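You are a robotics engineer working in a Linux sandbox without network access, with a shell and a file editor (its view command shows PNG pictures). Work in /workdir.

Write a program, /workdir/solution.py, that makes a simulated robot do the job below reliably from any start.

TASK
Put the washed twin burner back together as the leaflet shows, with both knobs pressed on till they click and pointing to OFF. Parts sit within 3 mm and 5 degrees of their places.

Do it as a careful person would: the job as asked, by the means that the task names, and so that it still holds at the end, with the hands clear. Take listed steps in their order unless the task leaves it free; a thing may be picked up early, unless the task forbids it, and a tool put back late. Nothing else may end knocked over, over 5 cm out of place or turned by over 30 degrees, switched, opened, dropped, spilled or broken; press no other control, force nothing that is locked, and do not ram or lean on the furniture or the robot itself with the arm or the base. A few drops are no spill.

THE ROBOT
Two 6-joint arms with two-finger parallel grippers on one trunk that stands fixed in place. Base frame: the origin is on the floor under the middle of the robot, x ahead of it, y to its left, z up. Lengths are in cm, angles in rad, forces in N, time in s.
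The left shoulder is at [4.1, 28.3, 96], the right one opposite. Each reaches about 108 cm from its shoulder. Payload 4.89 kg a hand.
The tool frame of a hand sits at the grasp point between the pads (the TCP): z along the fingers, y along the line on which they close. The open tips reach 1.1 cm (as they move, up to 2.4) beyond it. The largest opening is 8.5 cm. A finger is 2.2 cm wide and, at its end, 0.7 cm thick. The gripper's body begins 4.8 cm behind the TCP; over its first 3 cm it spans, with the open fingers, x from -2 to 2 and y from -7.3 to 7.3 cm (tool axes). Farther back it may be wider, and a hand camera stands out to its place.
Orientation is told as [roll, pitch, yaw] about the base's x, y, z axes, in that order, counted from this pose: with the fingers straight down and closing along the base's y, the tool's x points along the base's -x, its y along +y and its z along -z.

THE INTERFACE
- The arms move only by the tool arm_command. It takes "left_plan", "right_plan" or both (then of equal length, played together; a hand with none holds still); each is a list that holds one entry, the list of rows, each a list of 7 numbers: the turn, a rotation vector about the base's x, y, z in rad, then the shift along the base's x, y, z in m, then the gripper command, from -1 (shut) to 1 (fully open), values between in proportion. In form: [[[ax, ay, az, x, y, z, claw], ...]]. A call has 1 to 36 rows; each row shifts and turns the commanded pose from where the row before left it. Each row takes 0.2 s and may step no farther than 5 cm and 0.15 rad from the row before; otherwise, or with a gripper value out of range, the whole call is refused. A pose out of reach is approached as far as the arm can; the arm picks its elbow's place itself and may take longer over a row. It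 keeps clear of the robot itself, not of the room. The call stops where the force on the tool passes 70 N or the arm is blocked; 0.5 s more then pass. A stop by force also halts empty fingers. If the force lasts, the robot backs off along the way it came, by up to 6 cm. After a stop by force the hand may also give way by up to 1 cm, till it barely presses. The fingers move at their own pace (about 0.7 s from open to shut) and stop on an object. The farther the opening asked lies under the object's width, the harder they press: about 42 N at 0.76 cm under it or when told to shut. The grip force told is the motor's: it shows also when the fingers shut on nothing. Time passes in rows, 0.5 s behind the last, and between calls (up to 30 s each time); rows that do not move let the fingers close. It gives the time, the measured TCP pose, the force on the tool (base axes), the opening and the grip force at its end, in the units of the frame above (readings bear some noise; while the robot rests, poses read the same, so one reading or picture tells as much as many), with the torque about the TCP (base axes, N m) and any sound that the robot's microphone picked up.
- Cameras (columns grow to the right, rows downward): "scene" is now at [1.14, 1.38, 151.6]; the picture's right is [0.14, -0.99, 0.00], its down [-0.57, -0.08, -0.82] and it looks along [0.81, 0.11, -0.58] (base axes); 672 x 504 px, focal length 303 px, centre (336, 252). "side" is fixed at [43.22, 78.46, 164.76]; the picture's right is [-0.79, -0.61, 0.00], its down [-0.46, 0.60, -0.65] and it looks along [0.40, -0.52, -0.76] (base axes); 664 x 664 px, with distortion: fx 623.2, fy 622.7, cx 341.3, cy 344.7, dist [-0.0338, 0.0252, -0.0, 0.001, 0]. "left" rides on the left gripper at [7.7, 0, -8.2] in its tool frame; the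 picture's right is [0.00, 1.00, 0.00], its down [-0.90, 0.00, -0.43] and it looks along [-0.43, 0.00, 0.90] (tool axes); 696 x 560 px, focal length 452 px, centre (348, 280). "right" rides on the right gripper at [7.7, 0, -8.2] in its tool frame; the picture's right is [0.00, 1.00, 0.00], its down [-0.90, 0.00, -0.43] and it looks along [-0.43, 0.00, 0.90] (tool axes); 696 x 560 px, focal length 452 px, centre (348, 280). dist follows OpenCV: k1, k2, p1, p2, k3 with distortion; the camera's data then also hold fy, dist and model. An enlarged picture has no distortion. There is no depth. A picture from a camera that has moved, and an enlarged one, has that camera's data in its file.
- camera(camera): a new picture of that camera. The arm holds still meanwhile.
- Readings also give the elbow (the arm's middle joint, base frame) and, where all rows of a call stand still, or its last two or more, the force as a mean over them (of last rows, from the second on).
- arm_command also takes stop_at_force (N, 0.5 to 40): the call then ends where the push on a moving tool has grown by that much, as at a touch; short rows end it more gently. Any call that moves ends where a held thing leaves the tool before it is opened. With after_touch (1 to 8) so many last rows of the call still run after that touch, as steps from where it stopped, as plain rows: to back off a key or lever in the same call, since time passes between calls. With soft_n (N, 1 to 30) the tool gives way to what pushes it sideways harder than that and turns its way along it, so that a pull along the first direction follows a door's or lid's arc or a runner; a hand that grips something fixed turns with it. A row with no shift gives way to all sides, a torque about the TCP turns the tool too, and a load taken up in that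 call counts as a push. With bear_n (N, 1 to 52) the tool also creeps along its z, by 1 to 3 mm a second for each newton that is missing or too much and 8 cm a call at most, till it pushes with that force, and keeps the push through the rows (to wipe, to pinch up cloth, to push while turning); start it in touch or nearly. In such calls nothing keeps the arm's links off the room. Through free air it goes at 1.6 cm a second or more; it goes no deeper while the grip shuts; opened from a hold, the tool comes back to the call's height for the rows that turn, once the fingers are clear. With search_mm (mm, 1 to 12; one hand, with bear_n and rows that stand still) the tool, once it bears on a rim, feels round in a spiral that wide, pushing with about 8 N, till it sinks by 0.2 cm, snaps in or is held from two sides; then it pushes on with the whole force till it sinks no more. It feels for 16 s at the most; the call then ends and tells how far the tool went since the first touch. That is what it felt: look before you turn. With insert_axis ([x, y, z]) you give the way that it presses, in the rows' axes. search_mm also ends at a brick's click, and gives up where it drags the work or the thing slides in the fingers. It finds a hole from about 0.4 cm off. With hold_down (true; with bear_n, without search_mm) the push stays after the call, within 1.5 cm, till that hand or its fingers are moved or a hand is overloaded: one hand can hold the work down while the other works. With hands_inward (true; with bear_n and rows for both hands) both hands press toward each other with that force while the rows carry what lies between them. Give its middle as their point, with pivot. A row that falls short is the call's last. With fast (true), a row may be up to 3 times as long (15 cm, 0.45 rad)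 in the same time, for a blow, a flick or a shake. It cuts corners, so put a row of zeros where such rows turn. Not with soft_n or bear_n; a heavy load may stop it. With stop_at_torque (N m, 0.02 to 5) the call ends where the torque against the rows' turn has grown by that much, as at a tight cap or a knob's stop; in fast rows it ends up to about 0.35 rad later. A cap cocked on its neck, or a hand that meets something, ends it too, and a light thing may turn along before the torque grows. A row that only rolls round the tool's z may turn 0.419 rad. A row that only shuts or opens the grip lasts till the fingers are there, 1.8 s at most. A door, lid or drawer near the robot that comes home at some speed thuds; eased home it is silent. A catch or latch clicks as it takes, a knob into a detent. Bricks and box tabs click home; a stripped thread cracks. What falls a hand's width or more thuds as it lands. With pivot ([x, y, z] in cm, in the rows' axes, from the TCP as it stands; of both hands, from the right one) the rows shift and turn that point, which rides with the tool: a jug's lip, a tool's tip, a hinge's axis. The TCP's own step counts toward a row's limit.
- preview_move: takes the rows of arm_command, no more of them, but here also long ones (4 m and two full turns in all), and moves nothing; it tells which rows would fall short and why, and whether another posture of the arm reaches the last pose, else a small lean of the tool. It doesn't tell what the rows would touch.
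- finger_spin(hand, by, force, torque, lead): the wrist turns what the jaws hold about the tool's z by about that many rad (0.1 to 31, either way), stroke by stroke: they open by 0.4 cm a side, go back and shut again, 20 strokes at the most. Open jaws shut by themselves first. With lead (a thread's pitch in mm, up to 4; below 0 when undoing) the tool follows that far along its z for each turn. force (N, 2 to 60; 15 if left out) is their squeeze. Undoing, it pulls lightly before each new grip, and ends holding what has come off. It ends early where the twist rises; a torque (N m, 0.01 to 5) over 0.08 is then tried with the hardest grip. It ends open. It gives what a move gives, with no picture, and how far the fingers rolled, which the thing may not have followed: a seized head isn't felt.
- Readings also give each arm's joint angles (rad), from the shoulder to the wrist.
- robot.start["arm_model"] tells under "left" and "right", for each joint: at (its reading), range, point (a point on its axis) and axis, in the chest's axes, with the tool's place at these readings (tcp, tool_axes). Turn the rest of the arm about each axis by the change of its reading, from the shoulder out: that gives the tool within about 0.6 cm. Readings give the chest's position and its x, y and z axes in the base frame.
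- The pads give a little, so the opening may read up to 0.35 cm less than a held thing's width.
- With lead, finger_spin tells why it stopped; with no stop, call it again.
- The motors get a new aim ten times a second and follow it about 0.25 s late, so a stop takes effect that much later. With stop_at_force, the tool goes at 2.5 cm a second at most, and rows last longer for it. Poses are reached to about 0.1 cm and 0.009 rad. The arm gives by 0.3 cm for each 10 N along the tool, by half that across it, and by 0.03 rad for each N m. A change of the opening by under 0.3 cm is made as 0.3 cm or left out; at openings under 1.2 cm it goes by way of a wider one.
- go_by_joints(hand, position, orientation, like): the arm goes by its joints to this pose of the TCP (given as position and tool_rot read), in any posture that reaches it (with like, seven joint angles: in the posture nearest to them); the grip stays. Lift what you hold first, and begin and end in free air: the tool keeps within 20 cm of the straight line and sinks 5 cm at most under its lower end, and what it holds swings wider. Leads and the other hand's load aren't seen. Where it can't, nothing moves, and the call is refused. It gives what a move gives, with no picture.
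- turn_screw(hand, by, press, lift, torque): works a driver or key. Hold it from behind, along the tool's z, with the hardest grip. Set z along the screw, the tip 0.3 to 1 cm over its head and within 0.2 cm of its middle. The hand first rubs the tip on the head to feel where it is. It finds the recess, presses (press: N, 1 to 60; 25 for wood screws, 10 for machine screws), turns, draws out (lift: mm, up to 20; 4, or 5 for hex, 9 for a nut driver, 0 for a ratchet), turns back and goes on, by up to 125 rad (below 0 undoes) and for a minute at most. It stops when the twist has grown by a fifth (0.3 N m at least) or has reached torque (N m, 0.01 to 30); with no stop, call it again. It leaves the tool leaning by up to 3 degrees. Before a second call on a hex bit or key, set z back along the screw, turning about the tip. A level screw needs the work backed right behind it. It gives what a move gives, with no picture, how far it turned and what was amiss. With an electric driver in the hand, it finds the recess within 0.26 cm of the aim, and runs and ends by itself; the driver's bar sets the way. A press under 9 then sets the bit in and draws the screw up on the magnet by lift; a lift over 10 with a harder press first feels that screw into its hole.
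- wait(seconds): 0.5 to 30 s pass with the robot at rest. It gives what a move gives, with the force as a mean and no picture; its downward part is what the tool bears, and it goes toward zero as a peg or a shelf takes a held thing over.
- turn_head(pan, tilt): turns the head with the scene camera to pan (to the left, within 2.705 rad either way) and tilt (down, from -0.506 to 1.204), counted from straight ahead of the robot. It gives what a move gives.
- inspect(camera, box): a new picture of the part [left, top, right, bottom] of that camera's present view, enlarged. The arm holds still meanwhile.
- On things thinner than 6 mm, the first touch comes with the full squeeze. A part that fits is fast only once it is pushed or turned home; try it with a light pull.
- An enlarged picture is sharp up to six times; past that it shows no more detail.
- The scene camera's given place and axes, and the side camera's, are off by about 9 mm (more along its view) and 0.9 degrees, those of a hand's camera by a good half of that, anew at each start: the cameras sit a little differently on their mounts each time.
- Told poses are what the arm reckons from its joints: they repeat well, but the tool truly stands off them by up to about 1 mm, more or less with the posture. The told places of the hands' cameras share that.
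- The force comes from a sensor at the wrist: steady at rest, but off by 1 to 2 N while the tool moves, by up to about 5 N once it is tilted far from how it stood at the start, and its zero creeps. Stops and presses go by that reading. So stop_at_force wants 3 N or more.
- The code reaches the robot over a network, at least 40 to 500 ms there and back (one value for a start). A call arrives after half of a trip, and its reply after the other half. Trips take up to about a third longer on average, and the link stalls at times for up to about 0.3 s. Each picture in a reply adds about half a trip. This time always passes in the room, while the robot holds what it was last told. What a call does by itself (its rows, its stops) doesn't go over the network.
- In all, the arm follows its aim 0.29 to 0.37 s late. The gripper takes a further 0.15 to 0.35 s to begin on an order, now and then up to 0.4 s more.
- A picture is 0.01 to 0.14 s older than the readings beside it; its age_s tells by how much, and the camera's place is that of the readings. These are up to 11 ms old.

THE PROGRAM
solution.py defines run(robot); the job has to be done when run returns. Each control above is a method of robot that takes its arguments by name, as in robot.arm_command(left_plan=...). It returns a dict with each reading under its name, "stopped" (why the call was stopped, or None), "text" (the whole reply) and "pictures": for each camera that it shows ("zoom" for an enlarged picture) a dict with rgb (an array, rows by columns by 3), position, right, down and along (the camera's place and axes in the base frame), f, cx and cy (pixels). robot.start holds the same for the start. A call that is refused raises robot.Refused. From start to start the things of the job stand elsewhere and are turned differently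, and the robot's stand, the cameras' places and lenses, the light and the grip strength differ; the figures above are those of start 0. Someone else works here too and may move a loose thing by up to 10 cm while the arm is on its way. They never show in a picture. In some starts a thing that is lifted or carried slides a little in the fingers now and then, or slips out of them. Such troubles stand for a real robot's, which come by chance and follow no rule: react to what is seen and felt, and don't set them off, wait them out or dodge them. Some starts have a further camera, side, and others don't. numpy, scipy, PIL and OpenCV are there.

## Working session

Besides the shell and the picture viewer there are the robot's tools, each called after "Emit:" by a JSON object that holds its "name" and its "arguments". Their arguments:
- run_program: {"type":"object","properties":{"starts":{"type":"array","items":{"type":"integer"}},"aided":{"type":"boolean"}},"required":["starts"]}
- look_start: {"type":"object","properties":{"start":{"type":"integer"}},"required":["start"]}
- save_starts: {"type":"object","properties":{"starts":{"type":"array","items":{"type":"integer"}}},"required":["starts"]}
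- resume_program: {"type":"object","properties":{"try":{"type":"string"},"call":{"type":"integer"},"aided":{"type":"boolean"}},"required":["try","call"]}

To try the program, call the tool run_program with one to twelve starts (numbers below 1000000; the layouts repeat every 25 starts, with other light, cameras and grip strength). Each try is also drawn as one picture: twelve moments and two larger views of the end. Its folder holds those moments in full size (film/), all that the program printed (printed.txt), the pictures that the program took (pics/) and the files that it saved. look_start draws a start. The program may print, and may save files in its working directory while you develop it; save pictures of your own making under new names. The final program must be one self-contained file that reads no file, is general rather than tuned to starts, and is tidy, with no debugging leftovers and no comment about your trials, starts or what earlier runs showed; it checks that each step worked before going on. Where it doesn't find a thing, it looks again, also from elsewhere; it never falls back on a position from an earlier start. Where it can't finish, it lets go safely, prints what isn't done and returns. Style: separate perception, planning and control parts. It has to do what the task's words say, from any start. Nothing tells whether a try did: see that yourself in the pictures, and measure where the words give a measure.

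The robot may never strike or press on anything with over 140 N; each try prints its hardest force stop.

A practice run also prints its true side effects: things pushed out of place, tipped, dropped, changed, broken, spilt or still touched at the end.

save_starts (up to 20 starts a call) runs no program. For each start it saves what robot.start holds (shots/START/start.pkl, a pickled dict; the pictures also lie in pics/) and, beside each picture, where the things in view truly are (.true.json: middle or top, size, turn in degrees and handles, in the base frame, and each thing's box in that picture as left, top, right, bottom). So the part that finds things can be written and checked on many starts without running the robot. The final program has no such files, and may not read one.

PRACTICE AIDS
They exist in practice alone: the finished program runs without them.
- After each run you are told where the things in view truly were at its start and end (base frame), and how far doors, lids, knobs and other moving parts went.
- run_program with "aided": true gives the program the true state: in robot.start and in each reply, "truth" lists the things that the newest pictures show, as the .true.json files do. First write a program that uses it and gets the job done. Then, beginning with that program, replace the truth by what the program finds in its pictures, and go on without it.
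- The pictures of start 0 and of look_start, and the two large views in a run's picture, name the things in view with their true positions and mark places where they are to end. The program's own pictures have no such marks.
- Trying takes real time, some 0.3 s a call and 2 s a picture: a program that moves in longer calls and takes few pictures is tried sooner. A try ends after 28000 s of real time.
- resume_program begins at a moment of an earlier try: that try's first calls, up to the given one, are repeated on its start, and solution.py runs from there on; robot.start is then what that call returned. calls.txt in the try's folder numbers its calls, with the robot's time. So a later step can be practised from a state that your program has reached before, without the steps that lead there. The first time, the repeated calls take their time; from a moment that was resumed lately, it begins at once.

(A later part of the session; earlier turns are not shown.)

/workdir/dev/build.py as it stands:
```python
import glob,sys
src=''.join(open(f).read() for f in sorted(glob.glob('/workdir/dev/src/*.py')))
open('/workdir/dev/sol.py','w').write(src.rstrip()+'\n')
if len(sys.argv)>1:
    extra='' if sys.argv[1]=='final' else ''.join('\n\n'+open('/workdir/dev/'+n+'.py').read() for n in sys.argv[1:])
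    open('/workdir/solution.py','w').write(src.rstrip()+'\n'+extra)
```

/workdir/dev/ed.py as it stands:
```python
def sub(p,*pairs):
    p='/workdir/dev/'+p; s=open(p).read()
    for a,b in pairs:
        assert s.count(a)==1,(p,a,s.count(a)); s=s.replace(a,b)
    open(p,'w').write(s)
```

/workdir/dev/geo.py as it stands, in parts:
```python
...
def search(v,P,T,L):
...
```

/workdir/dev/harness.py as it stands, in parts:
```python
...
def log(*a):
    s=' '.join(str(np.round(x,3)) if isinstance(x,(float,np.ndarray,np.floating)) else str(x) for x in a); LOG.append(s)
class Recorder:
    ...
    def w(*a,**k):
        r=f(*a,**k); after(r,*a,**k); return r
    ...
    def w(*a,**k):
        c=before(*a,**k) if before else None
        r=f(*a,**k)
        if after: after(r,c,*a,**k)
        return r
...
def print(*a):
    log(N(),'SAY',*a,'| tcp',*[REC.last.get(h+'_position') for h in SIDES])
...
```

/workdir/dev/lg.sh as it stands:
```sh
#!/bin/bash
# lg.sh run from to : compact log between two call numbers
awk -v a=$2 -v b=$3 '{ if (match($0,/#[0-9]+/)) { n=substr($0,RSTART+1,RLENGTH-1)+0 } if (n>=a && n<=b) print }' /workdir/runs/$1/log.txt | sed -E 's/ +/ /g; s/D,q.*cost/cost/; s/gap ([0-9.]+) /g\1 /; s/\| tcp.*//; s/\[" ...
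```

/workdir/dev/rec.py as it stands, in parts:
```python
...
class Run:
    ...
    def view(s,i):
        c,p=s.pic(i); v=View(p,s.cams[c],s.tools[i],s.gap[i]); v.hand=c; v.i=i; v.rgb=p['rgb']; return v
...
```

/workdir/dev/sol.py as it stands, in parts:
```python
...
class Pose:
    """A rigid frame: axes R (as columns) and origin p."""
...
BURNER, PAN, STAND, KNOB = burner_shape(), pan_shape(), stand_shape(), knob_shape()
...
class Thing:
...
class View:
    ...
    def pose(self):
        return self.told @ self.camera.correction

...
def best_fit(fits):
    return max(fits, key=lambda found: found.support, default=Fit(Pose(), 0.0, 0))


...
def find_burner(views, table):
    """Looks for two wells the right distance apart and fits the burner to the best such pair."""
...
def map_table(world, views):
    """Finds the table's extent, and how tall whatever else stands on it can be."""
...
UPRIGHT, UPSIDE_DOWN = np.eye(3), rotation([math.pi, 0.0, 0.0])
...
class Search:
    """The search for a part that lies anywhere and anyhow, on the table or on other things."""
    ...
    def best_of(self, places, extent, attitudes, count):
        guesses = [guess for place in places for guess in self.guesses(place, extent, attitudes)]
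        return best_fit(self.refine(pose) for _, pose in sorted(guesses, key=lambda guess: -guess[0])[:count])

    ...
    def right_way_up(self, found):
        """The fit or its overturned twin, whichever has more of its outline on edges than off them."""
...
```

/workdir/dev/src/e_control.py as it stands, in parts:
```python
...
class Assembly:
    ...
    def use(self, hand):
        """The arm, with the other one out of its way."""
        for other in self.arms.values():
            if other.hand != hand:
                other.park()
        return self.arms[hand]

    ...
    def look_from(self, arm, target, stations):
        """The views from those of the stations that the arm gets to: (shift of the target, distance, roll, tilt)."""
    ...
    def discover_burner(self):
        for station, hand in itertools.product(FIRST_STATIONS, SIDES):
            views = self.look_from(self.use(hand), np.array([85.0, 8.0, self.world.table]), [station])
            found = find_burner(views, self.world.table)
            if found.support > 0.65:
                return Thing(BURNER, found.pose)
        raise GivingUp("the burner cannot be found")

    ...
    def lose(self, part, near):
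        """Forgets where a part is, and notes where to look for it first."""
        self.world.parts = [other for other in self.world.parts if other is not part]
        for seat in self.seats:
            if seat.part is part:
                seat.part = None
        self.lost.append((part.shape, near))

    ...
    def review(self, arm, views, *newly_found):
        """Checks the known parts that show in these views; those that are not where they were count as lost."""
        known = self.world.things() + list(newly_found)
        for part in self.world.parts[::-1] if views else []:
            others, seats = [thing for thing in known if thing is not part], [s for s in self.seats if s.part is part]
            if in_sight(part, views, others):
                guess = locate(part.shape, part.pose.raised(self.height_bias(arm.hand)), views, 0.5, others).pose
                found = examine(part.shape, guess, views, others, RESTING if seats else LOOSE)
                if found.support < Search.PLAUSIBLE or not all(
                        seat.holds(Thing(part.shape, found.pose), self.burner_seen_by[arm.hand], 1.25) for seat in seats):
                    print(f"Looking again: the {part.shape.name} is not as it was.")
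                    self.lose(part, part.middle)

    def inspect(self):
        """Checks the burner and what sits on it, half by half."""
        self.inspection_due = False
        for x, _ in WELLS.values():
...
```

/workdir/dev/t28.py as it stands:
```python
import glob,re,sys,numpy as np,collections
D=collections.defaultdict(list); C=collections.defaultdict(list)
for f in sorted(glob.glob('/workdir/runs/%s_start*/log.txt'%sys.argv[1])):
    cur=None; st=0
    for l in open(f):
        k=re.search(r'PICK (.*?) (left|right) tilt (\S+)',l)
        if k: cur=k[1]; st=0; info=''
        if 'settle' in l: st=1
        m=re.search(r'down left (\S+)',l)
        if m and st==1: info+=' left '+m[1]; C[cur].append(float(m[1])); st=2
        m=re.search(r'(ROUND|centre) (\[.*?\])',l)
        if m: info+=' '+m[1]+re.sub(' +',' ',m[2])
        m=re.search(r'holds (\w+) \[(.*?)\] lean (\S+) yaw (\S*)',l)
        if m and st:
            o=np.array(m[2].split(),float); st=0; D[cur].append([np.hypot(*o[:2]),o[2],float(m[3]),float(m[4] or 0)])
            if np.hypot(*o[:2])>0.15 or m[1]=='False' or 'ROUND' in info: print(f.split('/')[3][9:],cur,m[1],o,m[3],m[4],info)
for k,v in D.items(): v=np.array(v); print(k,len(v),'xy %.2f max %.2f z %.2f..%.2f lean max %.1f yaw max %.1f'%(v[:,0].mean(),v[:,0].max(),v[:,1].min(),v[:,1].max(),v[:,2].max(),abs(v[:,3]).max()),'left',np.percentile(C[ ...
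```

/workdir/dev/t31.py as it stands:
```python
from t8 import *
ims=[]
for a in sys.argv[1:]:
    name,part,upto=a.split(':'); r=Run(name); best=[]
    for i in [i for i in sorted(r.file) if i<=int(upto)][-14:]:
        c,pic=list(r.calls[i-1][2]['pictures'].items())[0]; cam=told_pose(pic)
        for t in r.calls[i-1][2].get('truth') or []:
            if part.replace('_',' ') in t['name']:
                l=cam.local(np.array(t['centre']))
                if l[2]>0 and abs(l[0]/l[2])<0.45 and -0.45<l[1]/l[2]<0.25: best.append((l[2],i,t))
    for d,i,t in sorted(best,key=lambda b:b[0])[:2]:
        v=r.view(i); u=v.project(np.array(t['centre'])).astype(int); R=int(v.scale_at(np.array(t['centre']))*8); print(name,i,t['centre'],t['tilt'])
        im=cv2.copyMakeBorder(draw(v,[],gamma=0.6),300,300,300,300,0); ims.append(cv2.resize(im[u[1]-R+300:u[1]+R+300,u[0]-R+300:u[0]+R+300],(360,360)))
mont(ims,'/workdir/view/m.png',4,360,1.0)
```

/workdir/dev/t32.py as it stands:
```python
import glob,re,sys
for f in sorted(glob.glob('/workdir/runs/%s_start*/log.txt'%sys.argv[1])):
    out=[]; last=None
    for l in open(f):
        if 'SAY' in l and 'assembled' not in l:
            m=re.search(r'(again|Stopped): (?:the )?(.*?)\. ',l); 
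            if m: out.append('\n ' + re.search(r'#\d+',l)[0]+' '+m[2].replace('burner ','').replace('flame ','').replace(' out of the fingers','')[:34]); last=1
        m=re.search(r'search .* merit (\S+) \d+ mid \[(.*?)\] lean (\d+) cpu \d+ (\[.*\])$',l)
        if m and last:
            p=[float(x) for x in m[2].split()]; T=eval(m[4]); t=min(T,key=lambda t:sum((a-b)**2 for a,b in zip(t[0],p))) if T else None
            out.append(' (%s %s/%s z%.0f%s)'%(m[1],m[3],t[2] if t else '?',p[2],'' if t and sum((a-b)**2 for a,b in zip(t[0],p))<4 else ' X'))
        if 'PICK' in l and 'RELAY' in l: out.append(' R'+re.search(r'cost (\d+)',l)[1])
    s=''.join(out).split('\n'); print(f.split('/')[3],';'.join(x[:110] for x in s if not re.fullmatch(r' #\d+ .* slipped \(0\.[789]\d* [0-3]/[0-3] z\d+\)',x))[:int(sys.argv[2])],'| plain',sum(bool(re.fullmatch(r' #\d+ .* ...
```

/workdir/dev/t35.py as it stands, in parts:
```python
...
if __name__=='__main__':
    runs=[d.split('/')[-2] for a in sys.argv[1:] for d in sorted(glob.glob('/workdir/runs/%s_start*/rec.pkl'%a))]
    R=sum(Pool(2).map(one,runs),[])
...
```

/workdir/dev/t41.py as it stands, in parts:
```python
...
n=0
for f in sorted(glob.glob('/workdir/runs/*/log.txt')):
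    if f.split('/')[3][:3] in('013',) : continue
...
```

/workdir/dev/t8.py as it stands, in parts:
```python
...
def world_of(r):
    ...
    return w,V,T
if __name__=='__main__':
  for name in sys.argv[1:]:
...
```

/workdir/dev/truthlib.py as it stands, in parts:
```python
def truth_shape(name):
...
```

```bash
cd /workdir/dev; cat > t42.py <<'EOF'
# which way up: replays recorded searches for level rings, caps and heads
from t8 import *
import re
from multiprocessing import Pool
def one(n):
    r=Run(n); out=[]; w=None
    for l in open(r.d+'/log.txt'):
        m=re.search(r'#(\d+) search (.*? (?:ring|cap|head)) merit (\S+) \d+ mid \[(.*?)\] lean (\d+) cpu \d+ (\[\(.*\])$',l)
        if not m: continue
        centre,_,tilt=eval(m[6])[0]
        if 3<tilt<177: continue
        if w is None:
            try: w,V,T=world_of(r)
            except Exception: return []
            w.parts=[t for t in T if t.shape is not BURNER]; map_table(w,V)
        shape=truth_shape(m[2]); b=int(m[1]); idx=[i for i in sorted(r.file) if i<=b]; wide=idx[-1]-idx[-8]<17
        views=[r.view(i) for i in idx[-(12 if wide else 3):]]; w.parts=[]
        s=Search(shape,views,w); both=[s.best_of([np.array(centre[:2])],1.5,[a],1) for a in (UPRIGHT,UPSIDE_DOWN)]
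        f=s.right_way_up(best_fit(both)); out.append('%s %s %s%s truth %d up %.2f/%d down %.2f/%d -> %.0f %.2f %s'%(n[:3]+n[9:],b,m[2].replace('burner ','').replace('flame ',''),' wide'*wide,tilt,both[0].support,both[0].seen,both[1].support,both[1].seen,math.degrees(f.pose.lean),f.support,'WRONG'*(abs(math.degrees(f.pose.lean)-tilt)>20)))
    return out
if __name__=='__main__':
    runs=[d.split('/')[-2] for a in sys.argv[1:] for d in sorted(glob.glob('/workdir/runs/%s_start*/rec.pkl'%a))]
    R=sum(Pool(2).map(one,runs,1),[]); print(len(R))
    for l in R:
        a,b=map(float,re.search(r'up (\S+)/\d+ down (\S+)/',l).groups())
        if 'WRONG' in l or abs(a-b)<0.12 or 'truth 1' in l[10:] and 'truth 1 ' not in l: print(l)
EOF
time python3 t42.py 012 013 016 017
```

```text
multiprocessing.pool.RemoteTraceback: 
"""
Traceback (most recent call last):
  File "/workdir/dev/t42.py", line 15, in one
    w.parts=[t for t in T if t.shape is not BURNER]; map_table(w,V)
                                                     ~~~~~~~~~^^^^^
  File "/workdir/dev/sol.py", line 782, in map_table
    share, count = colour_share(TABLE_GRID.at_height(world.table), TABLE_COLOUR, views, world.things())
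                   ~~~~~~~~~~~~^^^^^^^^^^^^^^^^^^^^^^^^^^^^^^^^^^^^^^^^^^^^^^^^^^^^^^^^^^^^^^^^^^^^^^^^
  File "/workdir/dev/sol.py", line 775, in colour_share
    hits[shown] += view.sample(view.colours, view.project(points[shown])) == colour
                               ^^^^^^^^^^^^
  File "/workdir/dev/sol.py", line 546, in colours
    tints, green = self.tints(), (self.camera.tabletop - self.camera.steel)[:2]
                                  ~~~~~~~~~~~~~~~~~~~~~^~~~~~~~~~~~~~~~~~~
TypeError: unsupported operand type(s) for -: 'NoneType' and 'NoneType'
"""

The above exception was the direct cause of the following exception:

Traceback (most recent call last):
  File "/workdir/dev/t42.py", line 23, in <module>
    R=sum(Pool(2).map(one,runs,1),[]); print(len(R))
          ~~~~~~~~~~~^^^^^^^^^^^^
TypeError: unsupported operand type(s) for -: 'NoneType' and 'NoneType'

real	1m53.789s
user	3m34.376s
sys	0m2.168s
```

```bash
cd /workdir/dev; python3 - <<'EOF'
from ed import sub
sub('t42.py',('''            try: w,V,T=world_of(r)
            except Exception: return []
            w.parts=[t for t in T if t.shape is not BURNER]; map_table(w,V)
''','''            try: w,V,T=world_of(r); w.parts=[t for t in T if t.shape is not BURNER]; map_table(w,V)
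            except Exception: return []
'''))
EOF
time python3 t42.py 012 013 016 017
```

```text
78
01215 122 large ring truth 0 up 0.95/679 down 0.85/365 -> 0 0.95 
01219 129 large ring truth 0 up 0.95/681 down 0.87/366 -> 0 0.95 
01220 147 large ring truth 0 up 0.94/682 down 0.86/368 -> 0 0.94 
0131 209 small ring truth 180 up 0.46/531 down 0.85/272 -> 180 0.85 
0131 227 small ring truth 180 up 0.53/533 down 0.89/271 -> 180 0.89 
0131 243 small ring truth 0 up 0.92/531 down 0.84/269 -> 0 0.92 
01314 149 large head truth 180 up 0.62/729 down 0.81/701 -> 180 0.81 
01314 155 large head truth 180 up 0.59/719 down 0.83/699 -> 180 0.83 
01314 170 large head truth 180 up 0.58/736 down 0.76/709 -> 180 0.76 
01317 118 large head truth 180 up 0.63/628 down 0.84/611 -> 180 0.84 
01317 136 large head truth 180 up 0.00/0 down 0.00/0 -> 0 0.00 WRONG
01317 142 large head truth 180 up 0.00/0 down 0.00/0 -> 0 0.00 WRONG
01317 148 large head wide truth 180 up 0.00/0 down 0.00/0 -> 0 0.00 WRONG
01317 154 large head wide truth 180 up 0.00/0 down 0.00/0 -> 0 0.00 WRONG
01320 148 small head truth 180 up 0.72/535 down 0.78/647 -> 180 0.78 
01320 157 small head truth 180 up 0.65/532 down 0.73/649 -> 180 0.73 
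01320 172 small head truth 180 up 0.57/529 down 0.71/640 -> 180 0.71 
01320 244 large ring truth 180 up 0.45/681 down 0.95/366 -> 180 0.95 
01320 259 large ring truth 180 up 0.39/680 down 0.90/366 -> 180 0.90 
01320 274 large ring truth 180 up 0.43/681 down 0.91/366 -> 180 0.91 
01320 290 large ring truth 0 up 0.94/679 down 0.84/366 -> 0 0.94 
01323 271 small ring truth 0 up 0.99/530 down 0.90/267 -> 0 0.99 
01323 340 small ring truth 0 up 0.94/532 down 0.87/270 -> 0 0.94 
0139 168 large ring truth 0 up 0.92/681 down 0.88/296 -> 0 0.92 
01762 157 small ring truth 0 up 0.97/533 down 0.93/270 -> 0 0.97 
01762 182 small ring wide truth 0 up 0.97/712 down 0.92/357 -> 0 0.97 
01762 189 small ring wide truth 0 up 0.94/710 down 0.87/359 -> 0 0.94 
01762 214 small ring wide truth 0 up 0.98/712 down 0.92/357 -> 0 0.98 
01762 221 small ring wide truth 0 up 0.95/710 down 0.87/359 -> 0 0.95 
real	1m55.882s
user	3m36.220s
sys	0m2.000s
```

```bash
cd /workdir/dev; python3 - <<'EOF'
from ed import sub
sub('src/e_control.py',
('''            views = self.look_from(self.use(hand), np.array([85.0, 8.0, self.world.table]), [station])
            found = find_burner(views, self.world.table)
            if found.support > 0.65:
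                return Thing(BURNER, found.pose)
''','''            for view in self.look_from(self.use(hand), np.array([85.0, 8.0, self.world.table]), [station]):
                found = find_burner([view], self.world.table)
                if found.support > 0.65:
                    return Thing(BURNER, found.pose)
'''),
('''                    self.lose(part, part.middle)

    def inspect''','''                    self.lose(part, part.middle)
                elif not seats and found.support > Search.CERTAIN:
                    part.pose = Pose(guess.R, np.append(guess.p[:2], part.pose.p[2]))

    def inspect'''))
EOF
python3 build.py truthlib harness; python3 t35.py 017
```

```text
drip pan           n 14 seen mean 0.06 max 0.13 | truth mean 0.08 max 0.14 | diff rms 0.05 scatter 0.03
large burner head  n 7 seen mean 0.06 max 0.12 | truth mean 0.05 max 0.13 | diff rms 0.06 scatter 0.01
small burner head  n 7 seen mean 0.05 max 0.09 | truth mean 0.06 max 0.07 | diff rms 0.05 scatter 0.03
large burner cap   n 7 seen mean 0.07 max 0.11 | truth mean 0.07 max 0.15 | diff rms 0.04 scatter 0.02
small burner cap   n 7 seen mean 0.08 max 0.13 | truth mean 0.10 max 0.19 | diff rms 0.06 scatter 0.02
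pan stand          n 14 seen mean 0.06 max 0.13 | truth mean 0.08 max 0.14 | diff rms 0.06 scatter 0.05
knob               n 14 seen mean 0.05 max 0.06 | truth mean 0.07 max 0.13 | diff rms 0.07 scatter 0.05
```

Emit:
{"name": "run_program", "arguments": {"starts": [62,79,80,83,86,90,94,96], "aided": true}}

```text
start 62: the program ran to its end; ended at 778 s after 322 calls; force stops 0; side effects: none; picture: runs/018_start62/film.png
truly, at the start (base frame, cm): twin burner middle [92.0, 10.8, 78.7], turned 89.0 degrees; drip pan middle [73.2, 57.4, 75.0], turned 34.0 degrees; large burner head middle [72.6, 24.8, 75.4], turned -85.0 degrees; large flame ring middle [71.3, 12.1, 74.6], turned 101.0 degrees; large burner cap middle [83.6, 38.1, 74.7], turned -90.0 degrees; round pan stand middle [100.1, 48.4, 76.4], turned 85.0 degrees; drip pan middle [69.3, -29.4, 75.0], turned -179.0 degrees; small burner head middle [69.4, -6.1, 75.4], turned 149.0 degrees; small flame ring middle [71.8, 4.3, 74.6], turned 93.0 degrees; small burner cap middle [64.1, 10.8, 74.7], turned 92.0 degrees; round pan stand middle [91.7, -27.5, 76.4], turned 109.0 degrees; burner knob middle [64.2, 17.0, 75.4], turned -178.0 degrees; burner knob middle [73.2, -18.0, 75.4], turned 23.0 degrees
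truly, at the end (base frame, cm): twin burner middle [92.0, 10.8, 78.7], turned 89.0 degrees; drip pan middle [89.4, 22.1, 80.8], turned 4.0 degrees; large burner head middle [88.4, -0.4, 82.0], turned 89.0 degrees; large flame ring middle [89.2, -0.4, 83.4], turned -30.0 degrees; large burner cap middle [89.2, -0.4, 84.2], turned -39.0 degrees; round pan stand middle [89.4, 22.1, 83.4], turned 179.0 degrees; drip pan middle [89.3, -0.4, 80.8], turned 126.0 degrees; small burner head middle [88.3, 22.0, 82.0], turned 89.0 degrees; small flame ring middle [89.5, 22.1, 83.4], turned -76.0 degrees; small burner cap middle [89.6, 22.0, 84.2], turned -69.0 degrees; round pan stand middle [89.2, -0.3, 83.4], turned 89.0 degrees; burner knob middle [101.0, 15.1, 82.7], turned 89.0 degrees; burner knob middle [100.8, 6.2, 82.7], turned 89.0 degrees
#321 SAY The burner is assembled. | tcp [86.11, 20.92, 98.54] [51.97, -49.99, 110.01]
calls 322 real 748 cpu 94

start 79: the program ran to its end; ended at 697 s after 289 calls; force stops 0; side effects: none; picture: runs/018_start79/film.png
truly, at the start (base frame, cm): twin burner middle [90.5, 14.9, 78.7], turned -89.0 degrees; drip pan middle [77.2, 61.9, 75.0], turned 40.0 degrees; large burner head middle [67.4, 37.1, 75.4], turned 154.0 degrees; large flame ring middle [67.0, 10.2, 74.6], turned 4.0 degrees; large burner cap middle [85.8, 45.6, 74.7], turned -74.0 degrees; round pan stand middle [103.8, 52.6, 76.4], turned -105.0 degrees; drip pan middle [73.0, -28.9, 75.0], turned -60.0 degrees; small burner head middle [66.6, -9.8, 75.4], turned 166.0 degrees; small flame ring middle [72.9, 18.9, 74.6], turned -81.0 degrees; small burner cap middle [77.8, -12.9, 74.7], turned -79.0 degrees; round pan stand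 middle [96.0, -27.7, 76.4], turned -79.0 degrees; burner knob middle [66.1, 19.7, 75.4], turned -95.0 degrees; burner knob middle [68.5, 0.9, 75.4], turned -37.0 degrees
truly, at the end (base frame, cm): twin burner middle [90.5, 14.9, 78.7], turned -89.0 degrees; drip pan middle [93.0, 26.1, 80.8], turned 19.0 degrees; large burner head middle [93.8, 26.2, 82.0], turned -89.0 degrees; large flame ring middle [93.0, 26.2, 83.4], turned -70.0 degrees; large burner cap middle [92.9, 26.2, 84.2], turned -38.0 degrees; round pan stand middle [93.1, 26.1, 83.4], turned -88.0 degrees; drip pan middle [93.4, 3.8, 80.8], turned -33.0 degrees; small burner head middle [94.6, 3.8, 82.0], turned -89.0 degrees; small flame ring middle [93.5, 3.9, 83.4], turned -154.0 degrees; small burner cap middle [93.5, 3.8, 84.2], turned -165.0 degrees; round pan stand middle [93.4, 3.8, 83.4], turned -89.0 degrees; burner knob middle [81.5, 19.2, 82.7], turned -88.0 degrees; burner knob middle [81.7, 10.3, 82.7], turned -88.0 degrees
#288 SAY The burner is assembled. | tcp [81.67, 8.68, 98.53] [51.87, -49.99, 110.06]
calls 289 real 697 cpu 92

start 80: the program ran to its end; ended at 638 s after 271 calls; force stops 0; side effects: none; picture: runs/018_start80/film.png
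truly, at the start (base frame, cm): twin burner middle [90.6, 14.0, 78.7], turned -91.0 degrees; drip pan middle [83.9, 63.8, 75.0], turned -131.0 degrees; large burner head middle [73.2, 41.6, 75.4], turned 179.0 degrees; large flame ring middle [72.0, 10.7, 74.6], turned -92.0 degrees; large burner cap middle [93.8, 44.6, 74.7], turned -109.0 degrees; round pan stand middle [111.4, 59.2, 76.4], turned -125.0 degrees; drip pan middle [84.7, -26.0, 75.0], turned -91.0 degrees; small burner head middle [72.3, -9.3, 75.4], turned -69.0 degrees; small flame ring middle [71.3, 18.6, 74.6], turned -58.0 degrees; small burner cap middle [86.3, -14.1, 74.7], turned 0.0 degrees; round pan stand middle [104.4, -27.0, 76.4], turned -7.0 degrees; burner knob middle [74.2, 29.2, 75.4], turned -100.0 degrees; burner knob middle [73.3, -0.5, 75.4], turned -94.0 degrees
truly, at the end (base frame, cm): twin burner middle [90.6, 14.0, 78.7], turned -91.0 degrees; drip pan middle [93.4, 25.2, 80.8], turned -144.0 degrees; large burner head middle [94.2, 25.3, 82.0], turned -90.0 degrees; large flame ring middle [93.4, 25.3, 83.4], turned 149.0 degrees; large burner cap middle [93.4, 25.3, 84.2], turned -107.0 degrees; round pan stand middle [93.4, 25.2, 83.4], turned 179.0 degrees; drip pan middle [93.2, 2.8, 80.8], turned -169.0 degrees; small burner head middle [94.3, 2.9, 82.0], turned -90.0 degrees; small flame ring middle [93.1, 2.9, 83.4], turned -170.0 degrees; small burner cap middle [93.2, 2.9, 84.2], turned -67.0 degrees; round pan stand middle [93.2, 2.9, 83.4], turned 0.0 degrees; burner knob middle [81.7, 18.6, 82.7], turned -90.0 degrees; burner knob middle [81.7, 9.6, 82.7], turned -90.0 degrees
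#270 SAY The burner is assembled. | tcp [81.4, 7.95, 98.54] [51.96, -50.02, 110.01]
calls 271 real 642 cpu 81

start 83: the program ran to its end; ended at 683 s after 279 calls; force stops 0; side effects: none; picture: runs/018_start83/film.png
truly, at the start (base frame, cm): twin burner middle [91.3, 8.8, 78.7], turned -95.0 degrees; drip pan middle [67.8, 46.3, 75.0], turned 133.0 degrees; large burner head middle [67.5, 27.2, 75.4], turned 16.0 degrees; large flame ring middle [68.7, 2.0, 74.6], turned -65.0 degrees; large burner cap middle [89.6, 37.3, 74.7], turned -97.0 degrees; round pan stand middle [103.3, 55.8, 76.4], turned -34.0 degrees; drip pan middle [75.8, -35.3, 75.0], turned 2.0 degrees; small burner head middle [70.0, -13.9, 75.4], turned 64.0 degrees; small flame ring middle [66.5, 14.6, 74.6], turned -93.0 degrees; small burner cap middle [81.7, -21.9, 74.7], turned -78.0 degrees; round pan stand middle [98.6, -32.3, 76.4], turned 72.0 degrees; burner knob middle [84.4, 44.8, 75.4], turned 155.0 degrees; burner knob middle [67.0, -22.5, 75.4], turned -153.0 degrees
truly, at the end (base frame, cm): twin burner middle [91.3, 8.8, 78.7], turned -95.0 degrees; drip pan middle [95.0, 19.6, 80.8], turned 148.0 degrees; large burner head middle [95.8, 19.6, 82.0], turned -95.0 degrees; large flame ring middle [94.9, 19.6, 83.4], turned 129.0 degrees; large burner cap middle [95.0, 19.7, 84.2], turned -62.0 degrees; round pan stand middle [95.1, 19.6, 83.4], turned -95.0 degrees; drip pan middle [92.9, -2.6, 80.8], turned -49.0 degrees; small burner head middle [94.0, -2.8, 82.0], turned -95.0 degrees; small flame ring middle [92.9, -2.6, 83.4], turned 173.0 degrees; small burner cap middle [92.9, -2.6, 84.2], turned -173.0 degrees; round pan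 stand middle [93.0, -2.6, 83.4], turned 85.0 degrees; burner knob middle [82.9, 14.1, 82.7], turned -95.0 degrees; burner knob middle [82.1, 5.1, 82.7], turned -95.0 degrees
#278 SAY The burner is assembled. | tcp [78.9, 5.92, 98.51] [51.94, -50.05, 110.02]
calls 279 real 641 cpu 62

start 86: the program ran to its end; ended at 633 s after 274 calls; force stops 0; side effects: none; picture: runs/018_start86/film.png
truly, at the start (base frame, cm): twin burner middle [92.2, 13.3, 78.7], turned -91.0 degrees; drip pan middle [76.4, 49.9, 75.0], turned -92.0 degrees; large burner head middle [72.1, 34.5, 75.4], turned -175.0 degrees; large flame ring middle [74.3, 8.3, 74.6], turned -88.0 degrees; large burner cap middle [90.6, 41.2, 74.7], turned -98.0 degrees; round pan stand middle [105.8, 59.2, 76.4], turned 125.0 degrees; drip pan middle [76.1, -21.1, 75.0], turned -81.0 degrees; small burner head middle [71.6, -0.8, 75.4], turned -106.0 degrees; small flame ring middle [68.7, 20.0, 74.6], turned -95.0 degrees; small burner cap middle [89.2, -13.1, 74.7], turned -87.0 degrees; round pan stand middle [104.6, -19.3, 76.4], turned -3.0 degrees; burner knob middle [70.4, 26.3, 75.4], turned -98.0 degrees; burner knob middle [74.9, 20.1, 75.4], turned 167.0 degrees
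truly, at the end (base frame, cm): twin burner middle [92.2, 13.3, 78.7], turned -91.0 degrees; drip pan middle [95.0, 24.5, 80.8], turned -82.0 degrees; large burner head middle [95.9, 24.5, 82.0], turned -91.0 degrees; large flame ring middle [95.1, 24.6, 83.4], turned 165.0 degrees; large burner cap middle [95.1, 24.6, 84.2], turned -68.0 degrees; round pan stand middle [95.1, 24.4, 83.4], turned 180.0 degrees; drip pan middle [94.8, 2.1, 80.8], turned -51.0 degrees; small burner head middle [95.9, 2.0, 82.0], turned -91.0 degrees; small flame ring middle [94.8, 2.1, 83.4], turned 170.0 degrees; small burner cap middle [94.8, 2.1, 84.2], turned -142.0 degrees; round pan stand middle [94.9, 2.1, 83.4], turned 0.0 degrees; burner knob middle [83.4, 17.9, 82.7], turned -90.0 degrees; burner knob middle [83.3, 8.9, 82.7], turned -90.0 degrees
#273 SAY The burner is assembled. | tcp [80.79, 9.73, 98.47] [51.97, -49.85, 110.0]
calls 274 real 619 cpu 64

start 90: the program ran to its end; ended at 664 s after 272 calls; force stops 0; side effects: none; picture: runs/018_start90/film.png
truly, at the start (base frame, cm): twin burner middle [88.2, 14.5, 78.7], turned -90.0 degrees; drip pan middle [82.2, 56.2, 75.0], turned -85.0 degrees; large burner head middle [66.0, 36.3, 75.4], turned 9.0 degrees; large flame ring middle [66.8, 10.3, 74.6], turned -94.0 degrees; large burner cap middle [92.3, 41.8, 74.7], turned -85.0 degrees; round pan stand middle [109.8, 53.8, 76.4], turned -120.0 degrees; drip pan middle [81.2, -32.0, 75.0], turned -141.0 degrees; small burner head middle [68.1, -3.7, 75.4], turned 102.0 degrees; small flame ring middle [70.5, 18.6, 74.6], turned -5.0 degrees; small burner cap middle [78.8, -12.1, 74.7], turned -78.0 degrees; round pan stand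 middle [104.9, -18.4, 76.4], turned -86.0 degrees; burner knob middle [71.0, 25.3, 75.4], turned -124.0 degrees; burner knob middle [70.3, 2.6, 75.4], turned -92.0 degrees
truly, at the end (base frame, cm): twin burner middle [88.2, 14.5, 78.7], turned -90.0 degrees; drip pan middle [90.9, 25.7, 80.8], turned -107.0 degrees; large burner head middle [91.7, 25.7, 82.0], turned -90.0 degrees; large flame ring middle [90.9, 25.7, 83.4], turned 89.0 degrees; large burner cap middle [90.9, 25.7, 84.2], turned -85.0 degrees; round pan stand middle [90.8, 25.7, 83.4], turned 180.0 degrees; drip pan middle [90.9, 3.3, 80.8], turned 166.0 degrees; small burner head middle [92.1, 3.4, 82.0], turned -90.0 degrees; small flame ring middle [90.9, 3.3, 83.4], turned -110.0 degrees; small burner cap middle [90.9, 3.3, 84.2], turned -149.0 degrees; round pan stand middle [91.0, 3.4, 83.4], turned -90.0 degrees; burner knob middle [79.3, 19.0, 82.7], turned -90.0 degrees; burner knob middle [79.3, 10.1, 82.7], turned -90.0 degrees
#271 SAY The burner is assembled. | tcp [81.25, 7.56, 98.57] [52.03, -50.01, 110.04]
calls 272 real 652 cpu 66

start 94: the program ran to its end; ended at 642 s after 283 calls; force stops 0; side effects: none; picture: runs/018_start94/film.png
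truly, at the start (base frame, cm): twin burner middle [86.4, 14.5, 78.7], turned -92.0 degrees; drip pan middle [71.4, 48.7, 75.0], turned 91.0 degrees; large burner head middle [66.1, 34.5, 75.4], turned 2.0 degrees; large flame ring middle [67.6, 5.5, 74.6], turned -93.0 degrees; large burner cap middle [98.3, 45.8, 74.7], turned 170.0 degrees; round pan stand middle [90.2, 60.4, 76.4], turned 8.0 degrees; drip pan middle [77.2, -28.6, 75.0], turned 1.0 degrees; small burner head middle [72.2, -15.7, 75.4], turned 23.0 degrees; small flame ring middle [67.1, 16.7, 74.6], turned -145.0 degrees; small burner cap middle [82.3, -15.1, 74.7], turned -23.0 degrees; round pan stand middle [98.4, -23.1, 76.4], turned 51.0 degrees; burner knob middle [67.5, 25.7, 75.4], turned -117.0 degrees; burner knob middle [65.6, -1.3, 75.4], turned -93.0 degrees
truly, at the end (base frame, cm): twin burner middle [86.4, 14.5, 78.7], turned -92.0 degrees; drip pan middle [89.4, 25.7, 80.8], turned 69.0 degrees; large burner head middle [90.3, 25.6, 82.0], turned -92.0 degrees; large flame ring middle [89.5, 25.6, 83.4], turned 27.0 degrees; large burner cap middle [89.5, 25.6, 84.2], turned 128.0 degrees; round pan stand middle [89.4, 25.6, 83.4], turned 88.0 degrees; drip pan middle [88.7, 3.3, 80.8], turned -48.0 degrees; small burner head middle [89.9, 3.2, 82.0], turned -91.0 degrees; small flame ring middle [88.8, 3.3, 83.4], turned 73.0 degrees; small burner cap middle [88.8, 3.2, 84.2], turned -91.0 degrees; round pan stand middle [88.8, 3.2, 83.4], turned 89.0 degrees; burner knob middle [77.7, 19.3, 82.7], turned -91.0 degrees; burner knob middle [77.4, 10.3, 82.7], turned -92.0 degrees
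#282 SAY The burner is assembled. | tcp [80.97, 7.04, 98.43] [51.98, -49.99, 110.03]
calls 283 real 627 cpu 64

start 96: the program ran to its end; ended at 739 s after 305 calls; force stops 0; side effects: none; picture: runs/018_start96/film.png
truly, at the start (base frame, cm): twin burner middle [88.1, 15.6, 78.7], turned -90.0 degrees; drip pan middle [70.4, 48.4, 75.0], turned -90.0 degrees; large burner head middle [69.7, 33.1, 75.4], turned 7.0 degrees; large flame ring middle [64.3, 12.3, 74.6], turned -53.0 degrees; large burner cap middle [86.9, 44.4, 74.7], turned -91.0 degrees; round pan stand middle [89.4, 60.8, 76.4], turned 91.0 degrees; drip pan middle [70.5, -23.1, 75.0], turned -126.0 degrees; small burner head middle [68.7, -6.4, 75.4], turned 168.0 degrees; small flame ring middle [69.9, 20.6, 74.6], turned -85.0 degrees; small burner cap middle [97.2, -10.9, 74.7], turned 116.0 degrees; round pan stand middle [102.3, -27.3, 76.4], turned 62.0 degrees; burner knob middle [75.4, 59.7, 75.4], turned -94.0 degrees; burner knob middle [70.0, 1.9, 75.4], turned -60.0 degrees
truly, at the end (base frame, cm): twin burner middle [88.1, 15.6, 78.7], turned -90.0 degrees; drip pan middle [90.8, 26.8, 80.8], turned -111.0 degrees; large burner head middle [91.6, 26.8, 82.0], turned -90.0 degrees; large flame ring middle [90.8, 26.8, 83.4], turned 61.0 degrees; large burner cap middle [90.9, 26.8, 84.2], turned -71.0 degrees; round pan stand middle [90.8, 26.7, 83.4], turned -180.0 degrees; drip pan middle [90.8, 4.4, 80.8], turned -77.0 degrees; small burner head middle [91.9, 4.4, 82.0], turned -90.0 degrees; small flame ring middle [90.8, 4.4, 83.4], turned -37.0 degrees; small burner cap middle [90.7, 4.4, 84.2], turned 106.0 degrees; round pan stand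 middle [90.7, 4.4, 83.4], turned 90.0 degrees; burner knob middle [79.2, 20.1, 82.7], turned -89.0 degrees; burner knob middle [79.2, 11.1, 82.7], turned -89.0 degrees
#304 SAY The burner is assembled. | tcp [80.81, 9.91, 98.65] [51.88, -49.95, 109.99]
calls 305 real 700 cpu 75
```

```bash
cd /workdir/dev; python3 t32.py 018 600; python3 t28.py 018; grep -h "knob\|'force'" ../runs/01[678]_start*/log.txt | grep "force" | sed -E 's/.*down left ([-0-9.]+).*\((\{.*)\)/\2/' | sort | uniq -c; cat ../runs/01[678]_start*/log.txt | grep -o "heard[^]]*" | sort | uniq -c
```

```text
018_start62 ; #43 drip pan slipped (0.7 0/0 z75) (0.69 0/0 z75); #260 knob has moved (0.97 0/0 z75) | plain 1
018_start79 ; #126 large ring slipped (0.94 15/15 z75) | plain 1
018_start80 ; #73 large head is not where it was (0.91 0/0 z76) | plain 0
018_start83  | plain 0
018_start86  | plain 0
018_start90  | plain 0
018_start94  | plain 0
018_start96 ; #132 fingers met something over the sma (0.97 0/0 z75) | plain 1
drip pan 16 xy 0.06 max 0.12 z -0.04..0.06 lean max 0.4 yaw max 0.0 left [-0.03  0.02  0.05  0.08]
large burner head 8 xy 0.05 max 0.10 z 0.06..0.17 lean max 0.5 yaw max 0.3 left [0.03 0.07 0.09 0.14]
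small burner head 8 xy 0.05 max 0.11 z -0.00..0.14 lean max 1.0 yaw max 0.5 left [0.04 0.06 0.13 0.25]
large flame ring 8 xy 0.07 max 0.11 z 0.08..0.17 lean max 1.0 yaw max 0.0 left [0.05 0.11 0.12 0.16]
small flame ring 8 xy 0.06 max 0.12 z 0.05..0.13 lean max 0.7 yaw max 0.0 left [0.07 0.12 0.13 0.14]
large burner cap 8 xy 0.07 max 0.12 z 0.09..0.21 lean max 0.6 yaw max 0.0 left [0.06 0.12 0.15 0.17]
small burner cap 8 xy 0.05 max 0.11 z 0.01..0.12 lean max 0.6 yaw max 0.0 left [0.08 0.12 0.18 0.28]
pan stand 16 xy 0.08 max 0.13 z -0.03..0.04 lean max 0.6 yaw max 0.5 left [0.02 0.06 0.11 0.13]
knob 16 xy 0.04 max 0.10 z -0.12..-0.05 lean max 1.5 yaw max 1.5 left [0.05 0.15 0.19 0.35]
     46 {'force': 18.0}, True
     46 heard: snap'
```

```bash
cd /workdir/dev; ./lg.sh 018_start62 36 66 150 | grep -v "review" | tail -n +13 | head -16; ./lg.sh 018_start96 126 145 150 | grep -v review | head -12;  python3 t31.py 018_start62:drip:57 018_start96:small_flame:140
```

```text
#36 PICK drip pan right tilt 0.0 0.0 cost 0.1 at [69.3 -29.3 73.9]
 #38 locate drip pan d [0.011 -0.004 0.001] sup 0.98 303 err [0.03 0.09 -0.1] tilt 0
 #40 down left 0.15 F [-0.3, 0.3, 3.0] 
 #41 locate drip pan d [0.053 0.014 0.] sup 0.45 155 err [0.09 0.11 -0.1] tilt 0
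 #43 STOP
#43 SAY Looking again: the drip pan slipped out of the fingers. 
 #51 search drip pan merit 0.7 1128 mid [74.17 -25.64 75.14] lean 0 cpu 8 [([73.2, 57.4, 75.0], 34.0, 0), ([74.1, -25.7, 75.0], 171.0, 0)]
 #57 search drip pan merit 0.69 1459 mid [74.16 -25.65 75.11] lean 0 cpu 6 [([73.2, 57.4, 75.0], 34.0, 0), ([74.1, -25.7, 75.0], 171.0, 0)]
#57 PICK drip pan left tilt 0.0 -0.0 cost 0.0 at [73.3 57.4 73.9]
 #60 locate drip pan d [0.023 0.018 -0.002] sup 0.93 296 err [0.08 0.03 -0.07] tilt 0
 #62 down left 0.11 F [0.3, 0.1, 2.2] 
 #63 locate drip pan d [-0.028 -0.012 -0.001] sup 0.7 172 err [0.05 0.01 -0.07] tilt 0
 #66 load d [-0.153 0.195 0.258 -0.03 -0.001 -0.] sup 0.77 181 g0.41 err [0.06 0.01 0.25] tilt 2
 #66 seat d [-0.051 0.004 -0.015]
 #127 holds True [0.017 0.035 0.175] lean 0.6 yaw err [-0.05 -0.04 0.31] tilt 0
#127 PICK small ring left tilt 0.45 0.45 cost 0.7 at [69.9 20.6 74.1]
 #130 locate small ring d [0.012 -0.035 0.011] sup 0.92 177 err [-0.01 0. 0.18] tilt 0
 #132 down left 0.69 F [-0.8, 1.4, 0.7] STOP
#132 SAY Looking again: the fingers met something over the small ring. 
 #140 search small ring merit 0.97 531 mid [72.17 15.77 74.72] lean 0 cpu 2 [([72.2, 15.8, 74.6], -86.0, 0)]
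#140 PICK small ring right tilt 0.45 0.45 cost 0.8 at [72.2 15.8 74.1]
 #144 locate small ring d [0.031 0.089 0.007] sup 0.94 177 err [-0. 0.06 -0.02] tilt 0
018_start62 38 [69.3, -29.4, 75.0] 0
018_start62 55 [74.1, -25.7, 75.0] 0
018_start96 130 [69.9, 20.6, 74.6] 0
018_start96 136 [72.2, 15.8, 74.6] 0
```

View /workdir/view/m.png

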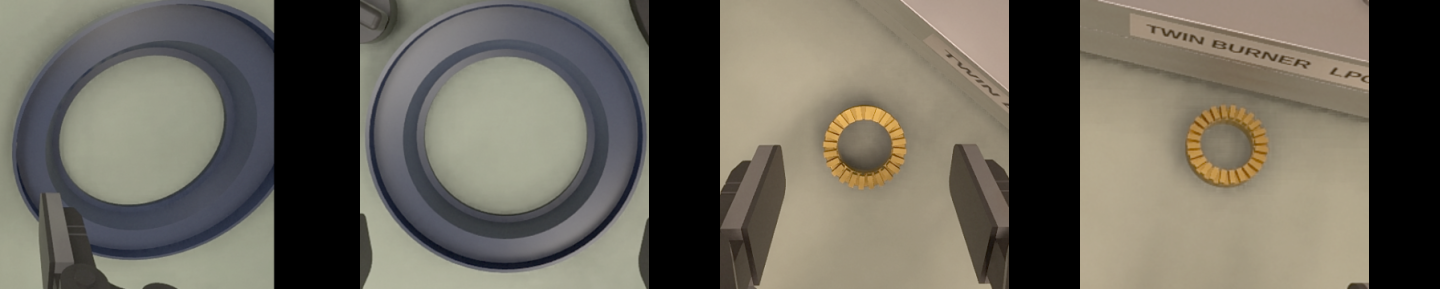

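```bash
cd /workdir/dev; cat > t43.py <<'EOF'
import re,glob,sys,collections,numpy as np
D=collections.defaultdict(list)
for a in sys.argv[1:]:
  for f in sorted(glob.glob('/workdir/runs/%s_start*/log.txt'%a)):
    L=open(f).read().split('\n'); k=0; n=f.split('/')[3]; n=n[1:3]+'/'+n[9:]
    for i,l in enumerate(L):
        bad='SAY Looking' in ''.join(L[i+1:i+2])
        m=re.search(r'PICK (.*?) (left|right)',l)
        if m: cur=m[1].split()[-1]; k=0
        m=re.search(r'calib .* sup (\S+)',l)
        if m: D['calib',''].append((float(m[1]),n))
        m=re.search(r'search (.*?) merit (\S+).* err',l)
        if m: D['survey',m[1].split()[-1]].append((float(m[2]),n))
        m=re.search(r'review (.*?) merit (\S+)',l)
        if m and not bad: D['review',m[1].split()[-1]].append((float(m[2]),n))
        m=re.search(r'(locate|load) .*sup (\S+)',l)
        if m and not bad and k<5:
            D[('above','close','guide')[min(k,2)] if m[1]=='locate' else 'load',cur].append((float(m[2]),n)); k+=m[1]=='locate'
for st in ('calib','survey','above','close','load','guide','review'):
    print(st,' | '.join('%s %.2f %.2f(%s)'%(k[1],np.percentile([x[0] for x in v],5),*min(v)) for k,v in D.items() if k[0]==st))
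EOF
python3 t43.py 016 017 018 012
```

```text
calib  0.92 0.91(17/60)
survey pan 0.79 0.75(17/60) | head 0.77 0.76(12/20) | ring 0.81 0.75(17/70) | cap 0.83 0.77(12/18) | stand 0.82 0.74(12/15) | knob 0.78 0.72(12/18)
above pan 0.73 0.63(18/96) | head 0.92 0.88(12/0) | ring 0.90 0.86(12/19) | cap 0.82 0.68(12/20) | stand 0.82 0.75(12/15) | knob 0.92 0.48(18/62)
close pan 0.40 0.30(17/68) | head 0.88 0.86(17/51) | ring 0.89 0.85(12/15) | cap 0.75 0.72(12/1) | stand 0.78 0.74(12/15) | knob 0.88 0.86(12/15)
load pan 0.64 0.57(18/80) | head 0.87 0.79(12/0) | ring 0.91 0.91(12/15) | cap 0.69 0.54(17/60) | stand 0.77 0.54(12/22) | knob 0.88 0.80(12/15)
guide ring 0.95 0.95(12/1) | cap 0.93 0.90(17/68) | stand 0.90 0.88(12/19)
review cap 0.73 0.56(17/60) | knob 0.79 0.54(18/94) | stand 0.83 0.81(12/15) | pan 0.88 0.80(12/22) | head 0.90 0.90(17/70) | ring 0.93 0.90(18/79)
```

```bash
cd /workdir/dev; python3 build.py; python3 - <<'EOF'
import ast,re,collections
src=open('sol.py').read(); t=ast.parse(src)
words=collections.Counter(re.findall(r'[A-Za-z_]\w*',src))
for n in ast.walk(t):
    names=[]
    if isinstance(n,(ast.FunctionDef,ast.ClassDef)): names=[n.name]
    if isinstance(n,ast.Name) and isinstance(n.ctx,ast.Store): names=[n.id]
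    if isinstance(n,ast.Attribute) and isinstance(n.ctx,ast.Store): names=[n.attr]
    if isinstance(n,(ast.Import,ast.ImportFrom)): names=[(a.asname or a.name) for a in n.names]
    for x in names:
        if words[x]<2 and not x.startswith('__'): print('unused',x,n.lineno)
for f in ast.walk(t):
    if isinstance(f,ast.FunctionDef):
        loads={n.id for n in ast.walk(f) if isinstance(n,ast.Name) and isinstance(n.ctx,ast.Load)}
        st={n.id for n in ast.walk(f) if isinstance(n,ast.Name) and isinstance(n.ctx,ast.Store)}|{a.arg for a in f.args.args}
        u=st-loads-{'_','self','cls'}
        if u: print(f.name,u)
L=src.split('\n'); print(len(L),collections.Counter(len(l)//5*5 for l in L if len(l)>115))
for i,l in enumerate(L,1):
    if len(l)>120: print(i,len(l),l.strip()[:60])
EOF
```

```text
unused COLOURS 244
1835 Counter({120: 36, 115: 29, 125: 9, 130: 2})
282 123 rims = [(radius, 2.2), (radius, 0.95), (1.27, 2.8), (1.8, 0)
311 124 solids = [Tube(0, 1.8, 0, 1.3), Block((-1.8, -0.49, 1.3), (1
313 124 bar = [corner + about_z((k + i / 2) * math.pi / 2) @ (0.25, 
314 127 return Shape("knob", solids, rims=[(1.8, 1.3), (1.8, 0), (0.
452 121 return self.tabletop & (TABLE_GRID.within(arm_base("left"), 
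500 122 self._edge_fields = {0: directions * (self.free * crest / (c
557 121 self._edge_fields[level] = cv2.GaussianBlur(self._edge_field
590 121 offsets, strength = view.edges_across(pixels, self.normals, 
656 121 pose = adjust([Match(view, shape, pose, reach, hiders, rims_
730 126 scores += (field[..., 0] * (along[..., 1] ** 2 - along[..., 
898 122 fits = [self.best_of(places, 1.5, [UPRIGHT, UPSIDE_DOWN], 4)
926 123 slides = np.array([(x, 0.0, z) for x in np.arange(-1.2, 1.21
927 121 scores = np.array([edge_scores(shape, pose, slides, [view], 
944 121 WRIST_HOUSING = np.vstack([circle_points(5.5 * math.sin(angl
954 122 stretch = math.hypot(x * forward[0] + y * forward[1] - WRIST
1028 124 return 0.6 * np.clip(1.5 - clearance(body, terrain.wide), 0,
1066 125 tilts = {tilt: abs(tilt - 0.45) + 5.0 * (tilt - 0.45) ** 2 f
1068 125 PAN: [pinch((0, side * 7.3, 1.45), 0.0, tilt, 0.2, 1.5, 8.0 
1079 124 for shape, height, azimuths in ((HEADS[size], 0.7, clear_of_
1128 126 merit = np.where(room > least_room, np.minimum(room, 4.0) - 
1156 124 grasp = pinch(part.middle - depth * UP, azimuth, tilt, width
1186 125 options = [(pick.cost + cost, pick, tilt, height) for pick i
1188 125 for (cost, pick, tilt, height), (rank, spot) in itertools.pr
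1192 124 tool = Pose(axes, np.append(spot - (axes @ pick.grasp.tool.l
1279 131 for detour in [[]] + [[Pose(tool.R, tool.p * (0, 1, 1) + inw
1284 131 lack = np.array([margin - clearance(gripper.everything(hand,
1403 121 """Goes to the pose and takes out the error at the middle of
1508 123 return [view for hand in SIDES for view in self.look_from(se
1567 124 seats = [self.burner_seen_by[arm.hand] @ seat.place for seat
1620 122 seat.holds(Thing(part.shape, found.pose), self.burner_seen_b
1642 122 """The burner's pose and the pose in which the held part ent
1651 123 found = fit(BURNER, burner, [view], leeway((0.3, 0.3, 0.03),
1777 121 return [part for part in self.world.parts if part.shape is s
1789 125 options += [(effort, -part.pose.p[2], part, plan, seat) for 
1814 126 raise GivingUp(f"the {seat.shape.name} " + ("does not get in
```

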